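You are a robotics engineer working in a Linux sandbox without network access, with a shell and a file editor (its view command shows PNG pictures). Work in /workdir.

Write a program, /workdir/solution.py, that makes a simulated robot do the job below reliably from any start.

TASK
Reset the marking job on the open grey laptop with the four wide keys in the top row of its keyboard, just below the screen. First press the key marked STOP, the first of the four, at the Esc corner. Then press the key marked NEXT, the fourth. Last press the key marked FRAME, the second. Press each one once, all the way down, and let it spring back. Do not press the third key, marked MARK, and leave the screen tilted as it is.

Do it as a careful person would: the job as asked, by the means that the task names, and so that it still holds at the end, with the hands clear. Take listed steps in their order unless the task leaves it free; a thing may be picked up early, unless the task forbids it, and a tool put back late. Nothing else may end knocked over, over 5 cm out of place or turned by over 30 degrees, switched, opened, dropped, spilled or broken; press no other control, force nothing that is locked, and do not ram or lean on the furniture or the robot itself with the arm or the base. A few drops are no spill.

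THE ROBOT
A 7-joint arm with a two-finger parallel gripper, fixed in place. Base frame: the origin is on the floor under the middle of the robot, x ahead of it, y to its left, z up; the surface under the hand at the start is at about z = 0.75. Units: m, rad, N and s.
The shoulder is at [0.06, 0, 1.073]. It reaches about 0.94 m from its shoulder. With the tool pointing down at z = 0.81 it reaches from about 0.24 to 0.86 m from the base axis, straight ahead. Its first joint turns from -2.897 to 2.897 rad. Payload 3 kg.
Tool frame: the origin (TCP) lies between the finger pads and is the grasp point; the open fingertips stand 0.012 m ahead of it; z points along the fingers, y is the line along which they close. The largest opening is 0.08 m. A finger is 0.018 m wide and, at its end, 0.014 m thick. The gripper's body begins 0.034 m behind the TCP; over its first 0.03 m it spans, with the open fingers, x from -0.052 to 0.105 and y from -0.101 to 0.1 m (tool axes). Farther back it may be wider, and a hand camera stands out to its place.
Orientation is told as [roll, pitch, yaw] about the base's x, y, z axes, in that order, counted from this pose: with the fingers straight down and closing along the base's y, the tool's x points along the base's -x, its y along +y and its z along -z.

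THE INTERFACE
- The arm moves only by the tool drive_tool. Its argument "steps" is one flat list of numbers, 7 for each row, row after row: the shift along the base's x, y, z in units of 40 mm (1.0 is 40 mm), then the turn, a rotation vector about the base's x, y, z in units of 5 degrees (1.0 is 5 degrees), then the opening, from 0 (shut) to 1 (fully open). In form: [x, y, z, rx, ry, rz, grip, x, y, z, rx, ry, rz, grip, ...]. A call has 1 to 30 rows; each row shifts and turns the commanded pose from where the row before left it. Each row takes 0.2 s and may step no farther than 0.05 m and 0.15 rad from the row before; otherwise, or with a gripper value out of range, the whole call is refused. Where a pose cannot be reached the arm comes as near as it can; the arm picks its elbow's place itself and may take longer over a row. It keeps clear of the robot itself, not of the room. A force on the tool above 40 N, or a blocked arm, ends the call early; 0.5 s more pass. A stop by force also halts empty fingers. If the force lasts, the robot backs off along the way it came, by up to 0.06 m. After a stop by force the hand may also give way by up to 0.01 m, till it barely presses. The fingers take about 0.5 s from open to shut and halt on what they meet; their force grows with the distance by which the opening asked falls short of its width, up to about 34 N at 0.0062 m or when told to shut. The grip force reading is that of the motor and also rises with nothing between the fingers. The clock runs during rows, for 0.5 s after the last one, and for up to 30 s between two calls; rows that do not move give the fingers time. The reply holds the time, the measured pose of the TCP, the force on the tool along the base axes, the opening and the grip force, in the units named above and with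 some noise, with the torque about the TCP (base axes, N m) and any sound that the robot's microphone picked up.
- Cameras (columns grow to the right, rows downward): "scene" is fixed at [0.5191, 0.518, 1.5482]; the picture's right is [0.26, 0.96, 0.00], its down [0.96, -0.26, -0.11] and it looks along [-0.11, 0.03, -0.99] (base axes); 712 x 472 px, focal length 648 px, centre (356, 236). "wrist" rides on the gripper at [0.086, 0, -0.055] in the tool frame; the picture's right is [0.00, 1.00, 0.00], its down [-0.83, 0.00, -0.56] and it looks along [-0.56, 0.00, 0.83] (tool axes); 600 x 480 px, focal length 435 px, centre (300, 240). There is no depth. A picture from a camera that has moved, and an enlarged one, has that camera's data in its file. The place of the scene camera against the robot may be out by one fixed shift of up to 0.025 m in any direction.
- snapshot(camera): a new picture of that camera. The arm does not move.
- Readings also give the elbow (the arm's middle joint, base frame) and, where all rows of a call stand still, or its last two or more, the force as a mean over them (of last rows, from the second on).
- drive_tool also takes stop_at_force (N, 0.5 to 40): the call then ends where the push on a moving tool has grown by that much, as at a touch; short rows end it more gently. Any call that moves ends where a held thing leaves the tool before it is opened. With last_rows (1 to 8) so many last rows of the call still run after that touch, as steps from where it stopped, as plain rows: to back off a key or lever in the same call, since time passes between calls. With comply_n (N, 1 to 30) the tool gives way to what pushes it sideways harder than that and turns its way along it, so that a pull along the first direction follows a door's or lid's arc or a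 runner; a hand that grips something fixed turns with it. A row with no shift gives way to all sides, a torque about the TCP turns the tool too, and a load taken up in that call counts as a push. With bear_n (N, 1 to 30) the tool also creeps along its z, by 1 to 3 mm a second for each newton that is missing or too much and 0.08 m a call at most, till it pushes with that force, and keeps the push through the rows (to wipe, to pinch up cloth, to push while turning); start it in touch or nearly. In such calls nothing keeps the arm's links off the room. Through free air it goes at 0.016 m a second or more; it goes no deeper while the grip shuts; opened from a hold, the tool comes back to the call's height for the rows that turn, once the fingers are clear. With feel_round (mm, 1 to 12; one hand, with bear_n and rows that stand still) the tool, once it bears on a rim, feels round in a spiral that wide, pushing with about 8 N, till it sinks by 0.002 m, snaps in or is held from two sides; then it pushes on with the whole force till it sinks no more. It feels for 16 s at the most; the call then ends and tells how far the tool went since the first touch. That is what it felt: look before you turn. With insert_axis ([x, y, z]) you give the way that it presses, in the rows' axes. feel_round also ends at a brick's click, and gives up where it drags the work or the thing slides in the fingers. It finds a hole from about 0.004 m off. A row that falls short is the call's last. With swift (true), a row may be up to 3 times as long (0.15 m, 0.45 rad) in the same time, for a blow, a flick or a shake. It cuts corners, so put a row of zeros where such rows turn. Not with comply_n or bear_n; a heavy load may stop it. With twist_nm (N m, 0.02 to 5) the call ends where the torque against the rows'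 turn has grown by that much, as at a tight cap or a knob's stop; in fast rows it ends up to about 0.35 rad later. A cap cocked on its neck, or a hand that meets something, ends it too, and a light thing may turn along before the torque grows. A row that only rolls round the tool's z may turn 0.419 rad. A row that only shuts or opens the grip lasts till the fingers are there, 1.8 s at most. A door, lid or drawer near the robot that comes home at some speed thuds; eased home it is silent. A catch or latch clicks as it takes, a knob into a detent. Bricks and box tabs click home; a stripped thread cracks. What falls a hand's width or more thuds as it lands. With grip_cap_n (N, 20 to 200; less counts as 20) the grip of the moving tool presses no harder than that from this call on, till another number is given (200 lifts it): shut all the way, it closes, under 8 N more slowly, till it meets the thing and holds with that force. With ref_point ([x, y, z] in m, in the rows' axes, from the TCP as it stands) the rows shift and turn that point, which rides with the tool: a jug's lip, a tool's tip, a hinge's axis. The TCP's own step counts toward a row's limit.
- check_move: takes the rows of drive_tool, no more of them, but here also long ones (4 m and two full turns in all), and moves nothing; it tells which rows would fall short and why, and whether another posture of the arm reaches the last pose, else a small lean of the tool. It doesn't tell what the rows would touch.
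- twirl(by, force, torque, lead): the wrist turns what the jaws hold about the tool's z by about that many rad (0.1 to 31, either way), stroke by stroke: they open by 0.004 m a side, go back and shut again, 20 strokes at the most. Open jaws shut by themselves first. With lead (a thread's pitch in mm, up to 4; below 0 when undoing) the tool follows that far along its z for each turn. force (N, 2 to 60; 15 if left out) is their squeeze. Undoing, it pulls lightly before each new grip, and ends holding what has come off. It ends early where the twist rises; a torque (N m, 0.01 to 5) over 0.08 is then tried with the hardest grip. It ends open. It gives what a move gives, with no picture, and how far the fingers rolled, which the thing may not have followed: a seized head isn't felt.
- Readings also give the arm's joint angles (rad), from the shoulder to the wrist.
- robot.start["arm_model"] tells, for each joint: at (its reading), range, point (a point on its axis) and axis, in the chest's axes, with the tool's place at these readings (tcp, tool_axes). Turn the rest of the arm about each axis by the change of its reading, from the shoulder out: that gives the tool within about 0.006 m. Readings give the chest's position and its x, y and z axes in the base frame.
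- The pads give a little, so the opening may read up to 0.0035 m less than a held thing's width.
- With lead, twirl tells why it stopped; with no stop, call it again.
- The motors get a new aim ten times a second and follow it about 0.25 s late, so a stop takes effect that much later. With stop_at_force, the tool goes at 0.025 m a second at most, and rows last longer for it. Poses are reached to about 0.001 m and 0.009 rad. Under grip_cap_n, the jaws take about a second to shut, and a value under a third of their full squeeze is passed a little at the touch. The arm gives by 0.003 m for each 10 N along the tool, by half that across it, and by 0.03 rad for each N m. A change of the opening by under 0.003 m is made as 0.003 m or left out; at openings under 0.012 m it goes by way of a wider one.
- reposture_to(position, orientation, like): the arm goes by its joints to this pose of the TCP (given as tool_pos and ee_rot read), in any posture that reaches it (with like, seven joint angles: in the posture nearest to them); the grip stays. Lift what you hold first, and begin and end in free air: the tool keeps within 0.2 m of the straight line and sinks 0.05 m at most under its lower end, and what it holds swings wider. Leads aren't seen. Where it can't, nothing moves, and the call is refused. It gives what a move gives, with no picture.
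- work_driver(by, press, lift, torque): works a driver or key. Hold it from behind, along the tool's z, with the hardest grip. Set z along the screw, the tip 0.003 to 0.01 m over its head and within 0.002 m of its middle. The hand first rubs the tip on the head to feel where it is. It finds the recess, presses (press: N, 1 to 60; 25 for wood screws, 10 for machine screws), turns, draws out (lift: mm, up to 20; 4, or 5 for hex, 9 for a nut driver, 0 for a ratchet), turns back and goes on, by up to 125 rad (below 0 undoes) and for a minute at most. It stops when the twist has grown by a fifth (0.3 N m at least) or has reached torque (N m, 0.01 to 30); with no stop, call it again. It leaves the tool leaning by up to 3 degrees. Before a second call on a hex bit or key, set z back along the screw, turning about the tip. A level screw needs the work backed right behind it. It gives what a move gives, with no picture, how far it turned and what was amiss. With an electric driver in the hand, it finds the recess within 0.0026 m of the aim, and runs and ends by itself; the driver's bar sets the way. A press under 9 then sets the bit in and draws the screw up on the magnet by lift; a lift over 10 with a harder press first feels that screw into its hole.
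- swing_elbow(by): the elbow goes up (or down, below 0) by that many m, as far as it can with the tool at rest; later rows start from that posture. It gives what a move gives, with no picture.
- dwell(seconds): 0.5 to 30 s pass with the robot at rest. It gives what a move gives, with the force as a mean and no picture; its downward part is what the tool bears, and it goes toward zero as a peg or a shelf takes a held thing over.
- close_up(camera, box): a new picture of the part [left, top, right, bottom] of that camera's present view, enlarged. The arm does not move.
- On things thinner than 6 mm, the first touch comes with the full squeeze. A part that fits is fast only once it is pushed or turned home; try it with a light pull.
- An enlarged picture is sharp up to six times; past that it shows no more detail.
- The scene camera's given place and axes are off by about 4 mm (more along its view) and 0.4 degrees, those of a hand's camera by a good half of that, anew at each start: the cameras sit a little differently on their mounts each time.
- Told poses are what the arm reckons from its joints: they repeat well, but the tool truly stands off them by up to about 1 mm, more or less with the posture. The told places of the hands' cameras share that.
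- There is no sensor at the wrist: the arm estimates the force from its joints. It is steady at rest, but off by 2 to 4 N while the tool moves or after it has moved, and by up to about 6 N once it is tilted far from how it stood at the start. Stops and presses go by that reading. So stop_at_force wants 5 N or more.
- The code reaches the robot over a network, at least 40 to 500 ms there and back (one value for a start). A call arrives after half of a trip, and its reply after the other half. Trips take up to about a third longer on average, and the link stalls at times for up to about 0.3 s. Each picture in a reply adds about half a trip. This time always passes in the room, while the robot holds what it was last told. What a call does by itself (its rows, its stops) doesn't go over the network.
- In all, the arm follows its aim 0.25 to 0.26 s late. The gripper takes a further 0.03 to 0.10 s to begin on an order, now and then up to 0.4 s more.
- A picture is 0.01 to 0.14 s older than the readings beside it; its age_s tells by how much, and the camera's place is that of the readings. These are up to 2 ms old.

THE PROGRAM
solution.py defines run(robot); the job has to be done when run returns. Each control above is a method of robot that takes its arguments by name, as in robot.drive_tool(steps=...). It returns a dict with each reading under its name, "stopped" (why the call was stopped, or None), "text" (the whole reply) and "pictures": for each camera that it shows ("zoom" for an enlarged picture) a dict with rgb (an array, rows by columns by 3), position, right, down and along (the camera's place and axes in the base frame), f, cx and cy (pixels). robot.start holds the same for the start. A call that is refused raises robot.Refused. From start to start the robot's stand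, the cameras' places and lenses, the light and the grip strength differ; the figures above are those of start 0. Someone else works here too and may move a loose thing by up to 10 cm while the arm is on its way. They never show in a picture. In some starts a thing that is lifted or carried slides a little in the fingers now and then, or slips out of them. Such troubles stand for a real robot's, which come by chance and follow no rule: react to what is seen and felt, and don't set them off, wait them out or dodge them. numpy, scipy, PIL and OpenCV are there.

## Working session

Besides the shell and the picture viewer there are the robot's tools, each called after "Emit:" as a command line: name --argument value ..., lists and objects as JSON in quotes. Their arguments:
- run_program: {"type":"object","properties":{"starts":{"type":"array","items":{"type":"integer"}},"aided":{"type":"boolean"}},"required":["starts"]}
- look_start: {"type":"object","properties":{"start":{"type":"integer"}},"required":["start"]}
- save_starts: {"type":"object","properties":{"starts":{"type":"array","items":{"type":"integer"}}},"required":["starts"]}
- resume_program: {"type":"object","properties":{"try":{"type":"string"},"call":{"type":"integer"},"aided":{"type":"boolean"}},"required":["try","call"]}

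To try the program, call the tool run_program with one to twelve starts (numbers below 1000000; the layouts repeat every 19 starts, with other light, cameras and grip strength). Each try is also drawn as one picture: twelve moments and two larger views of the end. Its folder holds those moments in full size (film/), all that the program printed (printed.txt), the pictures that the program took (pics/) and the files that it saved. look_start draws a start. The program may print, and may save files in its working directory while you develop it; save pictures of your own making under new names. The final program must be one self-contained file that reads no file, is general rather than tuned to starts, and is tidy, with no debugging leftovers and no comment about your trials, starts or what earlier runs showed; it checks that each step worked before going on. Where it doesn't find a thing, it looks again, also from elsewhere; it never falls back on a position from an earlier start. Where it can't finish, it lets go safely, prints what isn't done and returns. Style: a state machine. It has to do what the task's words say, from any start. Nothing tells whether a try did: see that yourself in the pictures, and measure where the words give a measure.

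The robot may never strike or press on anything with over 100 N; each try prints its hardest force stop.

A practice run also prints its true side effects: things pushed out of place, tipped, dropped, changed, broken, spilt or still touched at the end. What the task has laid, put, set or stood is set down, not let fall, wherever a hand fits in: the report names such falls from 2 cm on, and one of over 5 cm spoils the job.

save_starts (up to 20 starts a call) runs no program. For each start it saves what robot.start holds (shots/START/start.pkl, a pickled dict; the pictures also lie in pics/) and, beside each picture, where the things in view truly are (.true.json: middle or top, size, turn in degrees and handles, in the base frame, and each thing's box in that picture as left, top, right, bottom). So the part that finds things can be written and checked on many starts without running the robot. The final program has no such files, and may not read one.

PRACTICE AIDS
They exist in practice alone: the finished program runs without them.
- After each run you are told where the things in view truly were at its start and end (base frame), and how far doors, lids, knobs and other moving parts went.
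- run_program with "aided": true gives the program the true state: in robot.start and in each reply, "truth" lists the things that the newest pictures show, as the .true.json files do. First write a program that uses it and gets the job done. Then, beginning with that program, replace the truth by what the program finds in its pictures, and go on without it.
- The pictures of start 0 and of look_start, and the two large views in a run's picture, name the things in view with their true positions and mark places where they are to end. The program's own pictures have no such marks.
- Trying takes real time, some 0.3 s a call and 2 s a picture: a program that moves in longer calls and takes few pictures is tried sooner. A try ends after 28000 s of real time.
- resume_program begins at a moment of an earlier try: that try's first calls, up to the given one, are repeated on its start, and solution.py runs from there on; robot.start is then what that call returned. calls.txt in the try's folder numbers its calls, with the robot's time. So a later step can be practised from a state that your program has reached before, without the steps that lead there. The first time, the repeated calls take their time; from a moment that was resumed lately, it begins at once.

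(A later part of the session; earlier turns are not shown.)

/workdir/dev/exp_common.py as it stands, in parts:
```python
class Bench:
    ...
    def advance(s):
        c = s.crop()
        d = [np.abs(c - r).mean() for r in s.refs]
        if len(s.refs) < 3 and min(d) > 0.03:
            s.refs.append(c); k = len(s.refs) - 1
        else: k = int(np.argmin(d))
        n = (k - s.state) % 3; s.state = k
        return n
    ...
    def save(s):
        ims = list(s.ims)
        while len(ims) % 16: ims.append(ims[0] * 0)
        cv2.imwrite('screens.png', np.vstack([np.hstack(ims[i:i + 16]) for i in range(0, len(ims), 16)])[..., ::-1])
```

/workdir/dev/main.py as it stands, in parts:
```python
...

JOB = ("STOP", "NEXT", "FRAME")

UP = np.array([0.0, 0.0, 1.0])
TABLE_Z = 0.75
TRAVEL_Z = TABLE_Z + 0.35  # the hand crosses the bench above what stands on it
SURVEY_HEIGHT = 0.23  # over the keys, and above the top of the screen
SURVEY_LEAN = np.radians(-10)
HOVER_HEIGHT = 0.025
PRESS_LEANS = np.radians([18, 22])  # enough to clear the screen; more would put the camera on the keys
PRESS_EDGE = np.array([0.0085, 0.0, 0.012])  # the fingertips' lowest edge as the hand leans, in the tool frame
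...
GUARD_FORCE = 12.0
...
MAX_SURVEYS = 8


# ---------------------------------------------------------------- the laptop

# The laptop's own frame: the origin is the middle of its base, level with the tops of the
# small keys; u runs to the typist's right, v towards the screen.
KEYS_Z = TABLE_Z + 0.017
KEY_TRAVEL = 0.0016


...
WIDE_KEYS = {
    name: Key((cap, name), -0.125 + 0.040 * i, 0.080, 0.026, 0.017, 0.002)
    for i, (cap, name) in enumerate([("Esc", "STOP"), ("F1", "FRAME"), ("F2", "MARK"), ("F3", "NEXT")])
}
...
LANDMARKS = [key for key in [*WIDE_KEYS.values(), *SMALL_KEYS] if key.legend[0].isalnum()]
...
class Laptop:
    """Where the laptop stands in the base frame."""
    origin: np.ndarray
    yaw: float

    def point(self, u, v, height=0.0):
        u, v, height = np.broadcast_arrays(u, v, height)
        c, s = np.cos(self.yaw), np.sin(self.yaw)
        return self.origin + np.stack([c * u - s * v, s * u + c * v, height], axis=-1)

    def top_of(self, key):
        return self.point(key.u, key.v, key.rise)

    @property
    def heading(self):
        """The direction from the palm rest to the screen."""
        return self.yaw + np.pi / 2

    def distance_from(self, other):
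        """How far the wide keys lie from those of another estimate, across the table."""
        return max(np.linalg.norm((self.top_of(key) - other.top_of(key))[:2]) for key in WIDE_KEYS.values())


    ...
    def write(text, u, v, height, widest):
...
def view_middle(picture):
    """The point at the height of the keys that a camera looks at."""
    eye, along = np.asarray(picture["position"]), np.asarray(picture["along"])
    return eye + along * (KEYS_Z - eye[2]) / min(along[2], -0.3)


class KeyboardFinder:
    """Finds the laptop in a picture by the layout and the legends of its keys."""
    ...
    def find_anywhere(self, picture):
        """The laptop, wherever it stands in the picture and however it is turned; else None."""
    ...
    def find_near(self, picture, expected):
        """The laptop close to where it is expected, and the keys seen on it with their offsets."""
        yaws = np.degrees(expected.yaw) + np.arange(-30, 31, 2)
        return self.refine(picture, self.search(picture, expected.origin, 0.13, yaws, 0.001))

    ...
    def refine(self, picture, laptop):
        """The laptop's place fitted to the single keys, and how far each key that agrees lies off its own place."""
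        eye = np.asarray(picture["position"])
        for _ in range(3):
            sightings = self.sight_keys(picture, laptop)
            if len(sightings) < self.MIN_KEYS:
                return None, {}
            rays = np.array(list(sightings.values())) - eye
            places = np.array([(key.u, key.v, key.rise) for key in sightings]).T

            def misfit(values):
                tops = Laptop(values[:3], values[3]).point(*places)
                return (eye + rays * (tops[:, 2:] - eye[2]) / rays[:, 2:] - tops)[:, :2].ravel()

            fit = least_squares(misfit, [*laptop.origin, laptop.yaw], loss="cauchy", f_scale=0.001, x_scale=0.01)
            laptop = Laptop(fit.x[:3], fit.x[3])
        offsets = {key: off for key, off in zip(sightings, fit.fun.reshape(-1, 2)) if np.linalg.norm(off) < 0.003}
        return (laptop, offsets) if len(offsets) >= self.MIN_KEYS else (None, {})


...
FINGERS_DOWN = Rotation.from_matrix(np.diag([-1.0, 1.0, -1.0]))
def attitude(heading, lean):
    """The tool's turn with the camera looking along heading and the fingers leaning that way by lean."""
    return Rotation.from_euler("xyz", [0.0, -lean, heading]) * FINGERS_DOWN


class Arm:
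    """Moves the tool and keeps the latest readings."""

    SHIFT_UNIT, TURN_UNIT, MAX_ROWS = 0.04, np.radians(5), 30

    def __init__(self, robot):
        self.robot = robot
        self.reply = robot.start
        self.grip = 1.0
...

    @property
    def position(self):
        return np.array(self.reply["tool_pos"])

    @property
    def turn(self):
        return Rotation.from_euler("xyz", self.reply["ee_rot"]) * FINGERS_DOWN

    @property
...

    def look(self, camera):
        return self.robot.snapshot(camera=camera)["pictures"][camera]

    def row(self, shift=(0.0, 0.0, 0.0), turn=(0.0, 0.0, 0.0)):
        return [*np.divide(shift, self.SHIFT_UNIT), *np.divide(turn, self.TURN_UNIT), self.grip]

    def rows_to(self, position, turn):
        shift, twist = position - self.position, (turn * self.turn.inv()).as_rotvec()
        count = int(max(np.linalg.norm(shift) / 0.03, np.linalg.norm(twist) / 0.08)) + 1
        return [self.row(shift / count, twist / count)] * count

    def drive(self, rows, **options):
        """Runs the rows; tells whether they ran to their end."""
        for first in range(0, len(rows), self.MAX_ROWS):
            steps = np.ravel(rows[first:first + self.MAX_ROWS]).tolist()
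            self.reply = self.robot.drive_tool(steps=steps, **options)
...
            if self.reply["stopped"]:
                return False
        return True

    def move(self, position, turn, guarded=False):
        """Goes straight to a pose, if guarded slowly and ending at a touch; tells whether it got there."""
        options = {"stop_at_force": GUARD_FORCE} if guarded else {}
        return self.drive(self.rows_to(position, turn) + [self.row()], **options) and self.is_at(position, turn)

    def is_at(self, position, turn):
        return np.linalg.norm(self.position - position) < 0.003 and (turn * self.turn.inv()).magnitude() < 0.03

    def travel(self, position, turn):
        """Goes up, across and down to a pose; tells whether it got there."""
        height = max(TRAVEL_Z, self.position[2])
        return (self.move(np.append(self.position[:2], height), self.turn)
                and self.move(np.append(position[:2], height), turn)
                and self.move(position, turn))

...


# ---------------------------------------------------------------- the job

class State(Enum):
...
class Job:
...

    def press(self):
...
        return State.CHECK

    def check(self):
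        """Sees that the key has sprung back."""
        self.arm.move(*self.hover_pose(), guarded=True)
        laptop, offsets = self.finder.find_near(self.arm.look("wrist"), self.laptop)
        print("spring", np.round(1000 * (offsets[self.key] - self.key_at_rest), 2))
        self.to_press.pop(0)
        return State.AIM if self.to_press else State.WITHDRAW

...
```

Emit:
run_program --starts '[7,8]' --aided true

```text
start 7: the program ran to its end; ended at 1979 s after 972 calls; force stops 0; side effects: none; picture: runs/009_start7/film.png
truly, at the start (base frame, m): stop key middle [0.495, 0.707, 0.767], slid to -0.0 (shut 0.0, open 0.002); next design key middle [0.58, 0.622, 0.767], slid to -0.0 (shut 0.0, open 0.002); frame key middle [0.523, 0.679, 0.767], slid to -0.0 (shut 0.0, open 0.002); tray side clamp middle [0.513, 0.252, 0.976], slid to 0.0 (shut 0.0, open 0.064); steel tag middle [0.301, 0.656, 0.755], turned -28.0 degrees; steel tag middle [0.254, 0.703, 0.755], turned -39.0 degrees
truly, at the end (base frame, m): stop key middle [0.495, 0.707, 0.767], slid to -0.0 (shut 0.0, open 0.002); next design key middle [0.58, 0.623, 0.767], slid to -0.0 (shut 0.0, open 0.002); frame key middle [0.523, 0.679, 0.767], slid to -0.0 (shut 0.0, open 0.002); mark key middle [0.551, 0.651, 0.767], slid to -0.0 (shut 0.0, open 0.002); laptop middle [0.527, 0.562, 0.759], turned -45.0 degrees; laptop lid middle [0.64, 0.676, 0.863], turned to 120.0 degrees (shut 0.0, open 120.0); red anodised card middle [0.343, 0.725, 0.755], turned -40.0 degrees; black anodised card middle [0.343, 0.725, 0.754], turned -45.0 degrees; steel parts dish middle [0.544, 0.891, 0.771], turned -45.0 degrees; steel tag middle [0.301, 0.656, 0.755], turned -28.0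 degrees; tray of blanks middle [0.29, 0.736, 0.757], turned -45.0 degrees; steel tag middle [0.254, 0.703, 0.755], turned -39.0 degrees; brass disc middle [0.275, 0.789, 0.755], turned -45.0 degrees; brass disc middle [0.273, 0.829, 0.755], turned -45.0 degrees; surface cleaner middle [0.459, 0.997, 0.862], turned -35.0 degrees; spoilt marked tag middle [0.325, 0.912, 0.751], turned -11.0 degrees
truly, parts that move: stop key slides from 0 (shut) to 2 (open) mm: -0 at the start, -0 to -0 on the way, -0 at the end; next design key slides from 0 (shut) to 2 (open) mm: -0 at the start, -0 to 1.6 on the way, -0 at the end; frame key slides from 0 (shut) to 2 (open) mm: -0 at the start, -0 to -0 on the way, -0 at the end; tray side clamp slides from 0 (shut) to 64 (open) mm: 0 at the start, 0 to 0 on the way, 0 at the end; laptop lid turns from 0 (shut) to 120 (open) degrees: 120 at the start, 120 to 120 on the way, 120 at the end; mark key slides from 0 (shut) to 2 (open) mm: -0 at the start, -0 to -0 on the way, -0 at the end
(0.00025, 14) . . . . . . . . . . . . . . . . . . . . . . . . . . . . . . . .u . . . . . . . .u
(0.00025, 22) . . . . . . . . . . . . . . . . . . . . . . . . . . . . . .u . . . . . . . . . .
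(0.0005, 14) . . . . . . . . . . . . . . . . . . . . . . . . . . . . . . . . . . . . . . . .
(0.0005, 22) . . . . . . . . . . . . . . . . . . . . . . . . . . . . . . . . . . . . . . . .
(0.001, 14) . . . . . . . . . . . . . . . . . . . . . . . . . . . . . . . . . . . . . . . .
(0.001, 22) . . . . . . . . . . . . . . . . . . . . . . . . . . . . . . . . . . . . . . . .

start 8: the program ran to its end; ended at 1623 s after 972 calls; force stops 1, the hardest at 40 N; side effects: none; picture: runs/009_start8/film.png
truly, at the start (base frame, m): stop key middle [0.46, 0.672, 0.767], slid to -0.0 (shut 0.0, open 0.002); next design key middle [0.544, 0.587, 0.767], slid to -0.0 (shut 0.0, open 0.002); frame key middle [0.488, 0.643, 0.767], slid to -0.0 (shut 0.0, open 0.002); steel tag middle [0.266, 0.621, 0.755], turned -28.0 degrees; laptop middle [0.491, 0.527, 0.759], turned -45.0 degrees; steel tag middle [0.219, 0.668, 0.755], turned -39.0 degrees
truly, at the end (base frame, m): stop key middle [0.46, 0.672, 0.767], slid to -0.0 (shut 0.0, open 0.002); next design key middle [0.545, 0.587, 0.767], slid to -0.0 (shut 0.0, open 0.002); frame key middle [0.488, 0.644, 0.767], slid to -0.0 (shut 0.0, open 0.002); mark key middle [0.516, 0.615, 0.767], slid to -0.0 (shut 0.0, open 0.002); laptop middle [0.491, 0.527, 0.759], turned -45.0 degrees; laptop lid middle [0.605, 0.641, 0.863], turned to 120.0 degrees (shut 0.0, open 120.0); laser data plug middle [0.653, 0.45, 0.759], turned 135.0 degrees; red anodised card middle [0.308, 0.689, 0.755], turned -40.0 degrees; black anodised card middle [0.308, 0.689, 0.754], turned -45.0 degrees; steel parts dish middle [0.509, 0.856, 0.771], turned -45.0 degrees; steel tag middle [0.266, 0.621, 0.755], turned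 -28.0 degrees; tray of blanks middle [0.255, 0.7, 0.757], turned -45.0 degrees; steel tag middle [0.219, 0.668, 0.755], turned -39.0 degrees; steel tag middle [0.173, 0.714, 0.755], turned -54.0 degrees
truly, parts that move: stop key slides from 0 (shut) to 2 (open) mm: -0 at the start, -0 to -0 on the way, -0 at the end; next design key slides from 0 (shut) to 2 (open) mm: -0 at the start, -0 to 1.6 on the way, -0 at the end; frame key slides from 0 (shut) to 2 (open) mm: -0 at the start, -0 to -0 on the way, -0 at the end; laptop lid turns from 0 (shut) to 120 (open) degrees: 120 at the start, 120 to 120 on the way, 120 at the end; mark key slides from 0 (shut) to 2 (open) mm: -0 at the start, -0 to -0 on the way, -0 at the end
(0.00025, 14) . . . . . . . . . . . . . . . . . . . . . . . . . . . . . . . . . . . . . . . .
(0.00025, 22) . . . . . . . . . . . . . . . . . . . . . . . . . . . . . . . . . . . . . . . .
(0.0005, 14) . . . . . . . . . . . . . . . . . . . . . . . . . . . . . . . . . . . . . . . .
(0.0005, 22) . . . . . . . . . . . . . . . . . . . . . . . . . . . . . . . . . . . . . . . .
(0.001, 14) . . . . . . . . . . . . . . . . . . . . . . 6! . . . . . . . . . . . . . . . . .
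(0.001, 22) . . . . . . . . . . . . . . . . . . . . . . . . . . . . . . . . . . . . . . . .
```

```bash
cd /workdir; python3 - <<'EOF'
s=open('dev/main.py').read()

s=s.replace('''PRESS_FORCES = (10.0, 18.0, 27.0)  # N; the next one is used only on a key that has not clicked
GUARD_FORCE = 12.0
SAME_PLACE = 0.005
MAX_SURVEYS = 8
''','''PRESS_CREEP = 0.0003  # per row; a key that meets its stop slowly does not bounce
PRESS_FORCE = 7.0  # the least push with which a key counts as held against its stop
MAX_PRESS_FORCE = 26.0
HEIGHT_DOUBT = 0.005  # how far a key's top may lie from where it is seen
GUARD_FORCE = 12.0
SAME_PLACE = 0.006
MAX_SURVEYS = 8
''')

a=s.index('    def tap(self'); b=s.index('# ---------------------------------------------------------------- the job')
s=s[:a]+'''    def sink(self, depth, per_row):
        """Goes straight down, or up for a depth below zero; tells whether nothing stopped it."""
        count = int(np.ceil(abs(depth) / per_row))
        return self.drive([self.row(-depth / count * UP)] * count)


'''+s[b:]
s=s.replace('''        self.grip = 1.0

''','''        self.grip = 1.0
        self.clicks = 0

''')
s=s.replace('''    def look(self, camera):''','''    @property
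    def push(self):
        """The upward force on the tool."""
        return self.reply["ft_force"][2]

    def look(self, camera):''')
s=s.replace('''            if self.reply["stopped"]:
                return False
        return True
''','''            self.clicks += sum(line.count("click") for line in self.reply["text"].splitlines()
                               if line.startswith("heard"))
            if self.reply["stopped"]:
                return False
        return True
''')
a=s.index('    def press(self'); b=s.index('    def check(self')
s=s[:a]+'''    def press(self):
        """Pushes the key down in one unbroken stroke till it has clicked and gives no further."""
        arm = self.arm
        top = arm.position[2] - HOVER_HEIGHT
        arm.sink(HOVER_HEIGHT - HEIGHT_DOUBT, 0.005)
        unloaded, arm.clicks = arm.push, 0
        stroke, self.sunk, self.at_stop = HEIGHT_DOUBT + 0.004, HOVER_HEIGHT - HEIGHT_DOUBT, False
        self.log = []
        while not self.at_stop and arm.position[2] > top - KEY_TRAVEL - HEIGHT_DOUBT:
            before, clicked = arm.position[2], arm.clicks > 0
            self.sunk += stroke
            if not arm.sink(stroke, PRESS_CREEP):
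                self.at_stop = True
            push = arm.push - unloaded
            self.log.append((round(float(arm.position[2] - top) * 1000, 1), round(push, 1), arm.clicks))
            stalled = before - arm.position[2] < 0.0003
            self.at_stop |= push > MAX_PRESS_FORCE or (clicked and stalled and push > PRESS_FORCE)
            stroke = 0.002
        arm.sink(-self.sunk, 0.005)
        return State.CHECK

'''+s[b:]
s=s.replace("        self.forces = list(PRESS_FORCES)\n","")
open('dev/main.py','w').write(s)
EOF
cat > dev/exp6.py <<'EOF'

def run(robot):
    b = Bench(robot); a = b.a; j = b.j
    out = []
    for n in range(200):
        a.move(b.p0, b.R)
        j.press()
        if n < 3 or a.clicks != 1 or not j.at_stop: print(n, j.log, a.clicks)
        if n < 2: out.append(b.advance())
        elif n % 4 == 1: out.append(b.advance())
    print('advance per 4 presses (1 = no extra):', *out)
    b.save()
EOF
cat dev/main.py dev/exp_common.py dev/exp6.py > solution.py; python3 -c "import solution"
```

```text
(no output)
```

Emit:
run_program --starts '[7,8]'

```text
start 7: the program ran to its end; ended at 3209 s after 1271 calls; force stops 0; side effects: none; picture: runs/010_start7/film.png
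truly, at the start (base frame, m): stop key middle [0.495, 0.707, 0.767], slid to -0.0 (shut 0.0, open 0.002); next design key middle [0.58, 0.622, 0.767], slid to -0.0 (shut 0.0, open 0.002); frame key middle [0.523, 0.679, 0.767], slid to -0.0 (shut 0.0, open 0.002); tray side clamp middle [0.513, 0.252, 0.976], slid to 0.0 (shut 0.0, open 0.064); steel tag middle [0.301, 0.656, 0.755], turned -28.0 degrees; steel tag middle [0.254, 0.703, 0.755], turned -39.0 degrees
truly, at the end (base frame, m): stop key middle [0.495, 0.708, 0.767], slid to -0.0 (shut 0.0, open 0.002); next design key middle [0.58, 0.623, 0.767], slid to -0.0 (shut 0.0, open 0.002); frame key middle [0.523, 0.679, 0.767], slid to -0.0 (shut 0.0, open 0.002); mark key middle [0.551, 0.651, 0.767], slid to -0.0 (shut 0.0, open 0.002); laptop lid middle [0.64, 0.676, 0.863], turned to 120.0 degrees (shut 0.0, open 120.0); laptop middle [0.527, 0.563, 0.759], turned -45.0 degrees; red anodised card middle [0.343, 0.725, 0.755], turned -40.0 degrees; black anodised card middle [0.343, 0.725, 0.754], turned -45.0 degrees; steel parts dish middle [0.544, 0.891, 0.771], turned -45.0 degrees; steel tag middle [0.301, 0.656, 0.755], turned -28.0 degrees; tray of blanks middle [0.29, 0.736, 0.757], turned -45.0 degrees; steel tag middle [0.254, 0.703, 0.755], turned -39.0 degrees; brass disc middle [0.275, 0.789, 0.755], turned -45.0 degrees; brass disc middle [0.273, 0.829, 0.755], turned -45.0 degrees; surface cleaner middle [0.459, 0.997, 0.862], turned -35.0 degrees; spoilt marked tag middle [0.325, 0.912, 0.751], turned -11.0 degrees
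truly, parts that move: stop key slides from 0 (shut) to 2 (open) mm: -0 at the start, -0 to -0 on the way, -0 at the end; next design key slides from 0 (shut) to 2 (open) mm: -0 at the start, -0 to 1.6 on the way, -0 at the end; frame key slides from 0 (shut) to 2 (open) mm: -0 at the start, -0 to -0 on the way, -0 at the end; tray side clamp slides from 0 (shut) to 64 (open) mm: 0 at the start, 0 to 0 on the way, 0 at the end; laptop lid turns from 0 (shut) to 120 (open) degrees: 120 at the start, 120 to 120 on the way, 120 at the end; mark key slides from 0 (shut) to 2 (open) mm: -0 at the start, -0 to -0 on the way, -0 at the end
0 [(-0.8, 6.1, 1), (-0.9, 9.3, 1)] 1
1 [(-0.9, 4.6, 1), (-0.9, 7.6, 1)] 1
2 [(-1.2, 5.8, 1), (-1.3, 9.3, 1)] 1
advance per 4 presses (1 = no extra): 1 1 1 1 1 1 1 1 1 1 1 1 1 1 1 1 1 1 1 1 1 1 1 1 1 1 1 1 1 1 1 1 1 1 1 1 1 1 1 1 1 1 1 1 1 1 1 1 1 1 1

start 8: the program ran to its end; ended at 2895 s after 1352 calls; force stops 0; side effects: none; picture: runs/010_start8/film.png
truly, at the start (base frame, m): stop key middle [0.46, 0.672, 0.767], slid to -0.0 (shut 0.0, open 0.002); next design key middle [0.544, 0.587, 0.767], slid to -0.0 (shut 0.0, open 0.002); frame key middle [0.488, 0.643, 0.767], slid to -0.0 (shut 0.0, open 0.002); steel tag middle [0.266, 0.621, 0.755], turned -28.0 degrees; laptop middle [0.491, 0.527, 0.759], turned -45.0 degrees; steel tag middle [0.219, 0.668, 0.755], turned -39.0 degrees
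truly, at the end (base frame, m): stop key middle [0.46, 0.672, 0.767], slid to -0.0 (shut 0.0, open 0.002); next design key middle [0.545, 0.587, 0.767], slid to -0.0 (shut 0.0, open 0.002); frame key middle [0.488, 0.644, 0.767], slid to -0.0 (shut 0.0, open 0.002); mark key middle [0.516, 0.615, 0.767], slid to -0.0 (shut 0.0, open 0.002); laptop lid middle [0.605, 0.641, 0.863], turned to 120.0 degrees (shut 0.0, open 120.0); laptop middle [0.492, 0.527, 0.759], turned -45.0 degrees; laser data plug middle [0.653, 0.45, 0.759], turned 135.0 degrees; red anodised card middle [0.308, 0.689, 0.755], turned -40.0 degrees; black anodised card middle [0.308, 0.689, 0.754], turned -45.0 degrees; steel parts dish middle [0.509, 0.856, 0.771], turned -45.0 degrees; steel tag middle [0.266, 0.621, 0.755], turned -28.0 degrees; tray of blanks middle [0.255, 0.7, 0.757], turned -45.0 degrees; steel tag middle [0.219, 0.668, 0.755], turned -39.0 degrees; steel tag middle [0.173, 0.714, 0.755], turned -54.0 degrees
truly, parts that move: stop key slides from 0 (shut) to 2 (open) mm: -0 at the start, -0 to -0 on the way, -0 at the end; next design key slides from 0 (shut) to 2 (open) mm: -0 at the start, -0 to 1.6 on the way, -0 at the end; frame key slides from 0 (shut) to 2 (open) mm: -0 at the start, -0 to -0 on the way, -0 at the end; laptop lid turns from 0 (shut) to 120 (open) degrees: 120 at the start, 120 to 120 on the way, 120 at the end; mark key slides from 0 (shut) to 2 (open) mm: -0 at the start, -0 to -0 on the way, -0 at the end
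0 [(-2.7, 2.5, 1), (-2.8, 6.4, 1), (-2.9, 9.7, 1)] 1
1 [(-1.8, 2.9, 1), (-1.8, 6.7, 1), (-1.9, 9.9, 1)] 1
2 [(-3.0, 3.2, 1), (-3.0, 5.4, 1), (-3.1, 9.9, 1)] 1
advance per 4 presses (1 = no extra): 1 1 1 1 1 1 1 1 1 1 1 1 1 1 1 1 1 1 1 1 1 1 1 1 1 1 1 1 1 1 1 1 1 1 1 1 1 1 1 1 1 1 1 1 1 1 1 1 1 1 1
```

```bash
cd /workdir; python3 - <<'EOF'
s=open('dev/main.py').read()

a=s.index('JOB = ('); b=s.index('# ---------------------------------------------------------------- the laptop')
s=s[:a]+'''JOB = ("STOP", "NEXT", "FRAME")

# Lengths are in metres, forces in newtons.
UP = np.array([0.0, 0.0, 1.0])
TABLE_Z = 0.75
TRAVEL_Z = TABLE_Z + 0.35  # the hand crosses the bench above what stands on it
SURVEY_HEIGHT = 0.23  # over the keys, and above the top of the screen
SURVEY_LEAN = np.radians(-10)
HOVER_HEIGHT = 0.025
POISE_HEIGHT = 0.005  # more than a key's top can lie above where it is seen
PRESS_LEAN = np.radians(18)  # keeps the gripper's body off the screen and its camera off the keys
PRESS_POINT = np.array([0.008, 0.0, 0.012])  # in the tool frame, just inside the fingertips' lowest edge
PRESS_STROKES = (0.009,) + (0.002,) * 9  # the force is read after each
PRESS_CREEP = 0.0003  # per row; a key that meets its stop slowly does not bounce
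STOP_FORCE = 7.0  # the least push with which a key counts as held against its stop
MAX_PRESS_FORCE = 26.0
GUARD_FORCE = 12.0
MAX_SURVEYS = 8
MAX_MISSES = 2


'''+s[b:]
s=s.replace("KEY_TRAVEL = 0.0016\n","")
s=s.replace('''            laptop = Laptop(fit.x[:3], fit.x[3])
''','''            laptop = Laptop(fit.x[:3], fit.x[3])
            if abs(laptop.origin[2] - KEYS_Z) > 0.06:
                return None, {}
''')

a=s.index('class Arm:')
s=s[:a]+'''class Arm:
    """Moves the tool and keeps the latest readings."""

    SHIFT_UNIT, TURN_UNIT, MAX_ROWS = 0.04, np.radians(5), 30

    def __init__(self, robot):
        self.robot = robot
        self.reply = robot.start
        self.grip = 1.0
        self.clicks = 0

    @property
    def position(self):
        return np.array(self.reply["tool_pos"])

    @property
    def turn(self):
        return Rotation.from_euler("xyz", self.reply["ee_rot"]) * FINGERS_DOWN

    @property
    def upward_force(self):
        return self.reply["ft_force"][2]

    @property
    def stopped(self):
        return bool(self.reply["stopped"])

    @property
    def is_shut(self):
        return self.reply["grip_width"] < 0.003

    def is_at(self, position, turn):
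        return np.linalg.norm(self.position - position) < 0.003 and (turn * self.turn.inv()).magnitude() < 0.03

    def look(self, camera):
        return self.robot.snapshot(camera=camera)["pictures"][camera]

    def row(self, shift=(0.0, 0.0, 0.0), twist=(0.0, 0.0, 0.0)):
        return [*np.divide(shift, self.SHIFT_UNIT), *np.divide(twist, self.TURN_UNIT), self.grip]

    def drive(self, rows, **options):
        """Runs the rows and counts the clicks heard; tells whether they ran to their end."""
        for first in range(0, len(rows), self.MAX_ROWS):
            steps = np.ravel(rows[first:first + self.MAX_ROWS]).tolist()
            self.reply = self.robot.drive_tool(steps=steps, **options)
            sounds = [line for line in self.reply["text"].splitlines() if line.startswith("heard")]
            self.clicks += sum(line.count("click") for line in sounds)
            if self.stopped:
                return False
        return True

    def move(self, position, turn, guarded=False):
        """Goes straight to a pose, if guarded slowly and ending at a touch; tells whether it got there."""
        shift, twist = position - self.position, (turn * self.turn.inv()).as_rotvec()
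        count = int(max(np.linalg.norm(shift) / 0.03, np.linalg.norm(twist) / 0.08)) + 1
        rows = [self.row(shift / count, twist / count)] * count + [self.row()]
        options = {"stop_at_force": GUARD_FORCE} if guarded else {}
        return self.drive(rows, **options) and self.is_at(position, turn)

    def travel(self, position, turn):
        """Goes up, across and down towards a pose; tells whether nothing was in the way."""
        height = max(TRAVEL_Z, self.position[2])
        legs = [(np.append(self.position[:2], height), self.turn),
                (np.append(position[:2], height), turn),
                (position, turn)]
        return all(self.move(*leg) or not self.stopped for leg in legs)

    def back_out(self, height):
        """Draws the hand back along its fingers up to a height; tells whether it is up there."""
        rise = height - self.position[2]
        fingers = self.turn.apply([0.0, 0.0, 1.0])
        return rise < 0.01 or self.move(self.position + fingers * rise / fingers[2], self.turn)

    def shift_height(self, change, per_row):
        count = int(np.ceil(abs(change) / per_row - 1e-6))
        return self.drive([self.row(change / count * UP)] * count)

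    def stroke_key(self):
        """Creeps down till the key has clicked and gives no further, then rises; tells whether it met its stop.

        The rows are plain ones: the recoil of a stop by force would work the key a second time.
        """
        unloaded, clicks = self.upward_force, self.clicks
        depth, at_stop = 0.0, False
        for stroke in PRESS_STROKES:
            height, clicked = self.position[2], self.clicks > clicks
            blocked = not self.shift_height(-stroke, PRESS_CREEP)
            depth += stroke
            push = self.upward_force - unloaded
            stalled = height - self.position[2] < 0.0003
            at_stop = blocked or push > MAX_PRESS_FORCE or (clicked and stalled and push > STOP_FORCE)
            if at_stop:
                break
        self.shift_height(depth + 0.01, 0.005)
        return at_stop


# ---------------------------------------------------------------- the job

class State(Enum):
    FIND = auto()
    SEARCH = auto()
    APPROACH = auto()
    SURVEY = auto()
    AIM = auto()
    PRESS = auto()
    CHECK = auto()
    RETREAT = auto()
    WITHDRAW = auto()
    END = auto()


class Job:
    """The state machine: each state is the method of its name, and returns the next state."""

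    def __init__(self, robot):
        self.robot = robot
        self.arm = Arm(robot)
        self.finder = KeyboardFinder()
        self.lookouts = self.plan_lookouts()
        self.laptop = None
        self.to_do = list(JOB)
        self.key_offset = None  # how far the next key is seen off its place on the keyboard
        self.offset_before_press = None  # set from a key's press till it is seen to be up again
        self.surveys = 0
        self.misses = 0
        self.faults = []

    def run(self):
        state = State.FIND
        while state is not State.END:
            try:
                state = getattr(self, state.name.lower())()
            except self.robot.Refused as refusal:
                self.faults.append(f"a call was refused ({refusal})")
                state = State.END if state is State.WITHDRAW else State.WITHDRAW
        if self.faults:
            print(f"Not done as asked: {'; '.join(self.faults)}. Keys left: {', '.join(self.to_do) or 'none'}.")
        else:
            print(f"Done: pressed {', '.join(JOB)}.")

    @property
    def key(self):
        return WIDE_KEYS[self.to_do[0]]

    def give_up(self, fault):
        self.faults.append(fault)
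        return State.WITHDRAW

    def plan_lookouts(self):
        """Poses high over the bench, round the part of it that the scene camera watches."""
        x, y, _ = view_middle(self.robot.start["pictures"]["scene"])
        headings = np.arctan2(y, x) + np.radians([0, 30, -30])
        return [(np.array([0.55 * np.cos(h), 0.55 * np.sin(h), TRAVEL_Z]), attitude(h, 0.0)) for h in headings]

    def survey_pose(self):
        return self.laptop.point(-0.02, -0.05, SURVEY_HEIGHT), attitude(self.laptop.heading, SURVEY_LEAN)

    def pose_over_key(self, height):
        turn = attitude(self.laptop.heading, PRESS_LEAN)
        return self.laptop.top_of(self.key) + height * UP - turn.apply(PRESS_POINT), turn

    def find(self):
        """Looks for the laptop from where the arm stands."""
        for camera in ("scene", "wrist"):
            self.laptop = self.finder.find_anywhere(self.arm.look(camera))
            if self.laptop is not None:
                self.laptop.origin[2] = KEYS_Z  # a far view tells the height less well than the table does
                return State.APPROACH
        return State.SEARCH

    def search(self):
        """Takes the arm somewhere else, to look again from there."""
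        if not self.lookouts:
            return self.give_up("the laptop's keyboard was not found")
        if not self.arm.travel(*self.lookouts.pop(0)):
            return self.give_up("the arm was stopped while looking for the laptop")
        return State.FIND

    def approach(self):
        """Brings the hand over the keyboard."""
        if not self.arm.travel(*self.survey_pose()):
            return self.give_up("the arm was stopped on its way to the laptop")
        return State.SURVEY

    def survey(self):
        """Measures the whole keyboard from above with the wrist camera."""
        self.surveys += 1
        if self.surveys > MAX_SURVEYS:
            return self.give_up(f"the fingers could not be set over {self.to_do[0]}")
        laptop, offsets = self.finder.find_near(self.arm.look("wrist"), self.laptop)
        if len(offsets) < len(LANDMARKS) / 2:
            return State.FIND
        moved = laptop.distance_from(self.laptop)
        self.laptop = laptop
        return State.APPROACH if moved > 0.05 or self.key not in offsets else State.AIM

    def aim(self):
        """Sets the shut fingertips over the key and sees that it lies under them."""
        self.arm.grip = 0.0
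        if not (self.arm.move(*self.pose_over_key(HOVER_HEIGHT), guarded=True) and self.arm.is_shut):
            return State.RETREAT
        seen, offsets = self.finder.find_near(self.arm.look("wrist"), self.laptop)
        if self.key not in offsets or seen.distance_from(self.laptop) > 0.01:
            return State.RETREAT
        self.laptop.origin += seen.top_of(self.key) - self.laptop.top_of(self.key)
        self.key_offset = offsets[self.key]
        return State.PRESS if self.offset_before_press is None else State.CHECK

    def press(self):
        """Pushes the key down to its stop and lets it go; only a key that has not clicked is tried again."""
        name, earlier = self.to_do[0], self.arm.clicks
        at_stop = self.arm.move(*self.pose_over_key(POISE_HEIGHT), guarded=True) and self.arm.stroke_key()
        clicks = self.arm.clicks - earlier
        if clicks == 0:
            self.misses += 1
            return State.RETREAT if self.misses < MAX_MISSES else self.give_up(f"{name} did not click")
        if clicks > 1:
            self.faults.append(f"{name} clicked {clicks} times")
        if not at_stop:
            self.faults.append(f"{name} was not felt to go all the way down")
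        self.offset_before_press = self.key_offset
        return State.AIM

    def check(self):
        """Sees that the key has sprung back: in the slanting view, one that stays down lies off its place."""
        name = self.to_do.pop(0)
        if np.linalg.norm(self.key_offset - self.offset_before_press) > 0.0008:
            return self.give_up(f"{name} did not spring back")
        self.offset_before_press = None
        return State.AIM if self.to_do else State.WITHDRAW

    def retreat(self):
        """Rises from the keyboard, to measure it anew."""
        if not self.arm.back_out(KEYS_Z + SURVEY_HEIGHT):
            return self.give_up("the hand could not rise from the keyboard")
        return State.APPROACH

    def withdraw(self):
        """Takes the hand clear of the laptop."""
        if not self.arm.back_out(KEYS_Z + SURVEY_HEIGHT):
            self.faults.append("the hand is not clear of the laptop")
        return State.END


def run(robot):
    Job(robot).run()
'''
open('dev/main.py','w').write(s)
EOF
cat > dev/log.py <<'EOF'


# ---- dev logging, kept in a file
_run = run
def run(robot):
    out = open('log.txt', 'w')
    def P(*a): print(*a, file=out, flush=True)
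    D = Arm.drive
    def drive(self, rows, **o):
        p0 = self.position
        r = D(self, rows, **o)
        skip = ('t', 'tool_pos', 'ee_rot', 'ft_force', 'torque', 'grip_width', 'finger_force', 'joint angles', 'elbow', 'chest position', 'chest axes', 'mean force', "joints allow a turn about the tool's z of")
        extra = [l for l in self.reply['text'].split('\n') if l.split(':')[0] not in skip]
        aim = p0 + np.sum(np.array(rows)[:, :3], 0) * 0.04
        P(' drive', len(rows), o, 't', self.reply['t'], self.position, 'err', np.round((self.position - aim) * 1000, 1), self.reply['ft_force'], 'q4', self.reply['joint angles'][3], self.reply['stopped'], extra)
        return r
    Arm.drive = drive
    N = KeyboardFinder.find_near
    def near(self, p, e):
        l, o = N(self, p, e)
        P(' near', None if l is None else (np.round(l.top_of(WIDE_KEYS['STOP']), 4), np.round(l.top_of(WIDE_KEYS['NEXT']), 4), round(float(np.degrees(l.yaw)), 2)), len(o), [n for n, k in WIDE_KEYS.items() if k in o])
        return l, o
    KeyboardFinder.find_near = near
    for st in State:
        n = st.name.lower()
        if hasattr(Job, n):
            def w(self, f=getattr(Job, n), n=n):
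                P(n.upper(), self.to_do[:1]); return f(self)
            setattr(Job, n, w)
    _run(robot)
EOF
cat dev/main.py dev/log.py > solution.py; python3 -c "import solution"
```

```text
(no output)
```

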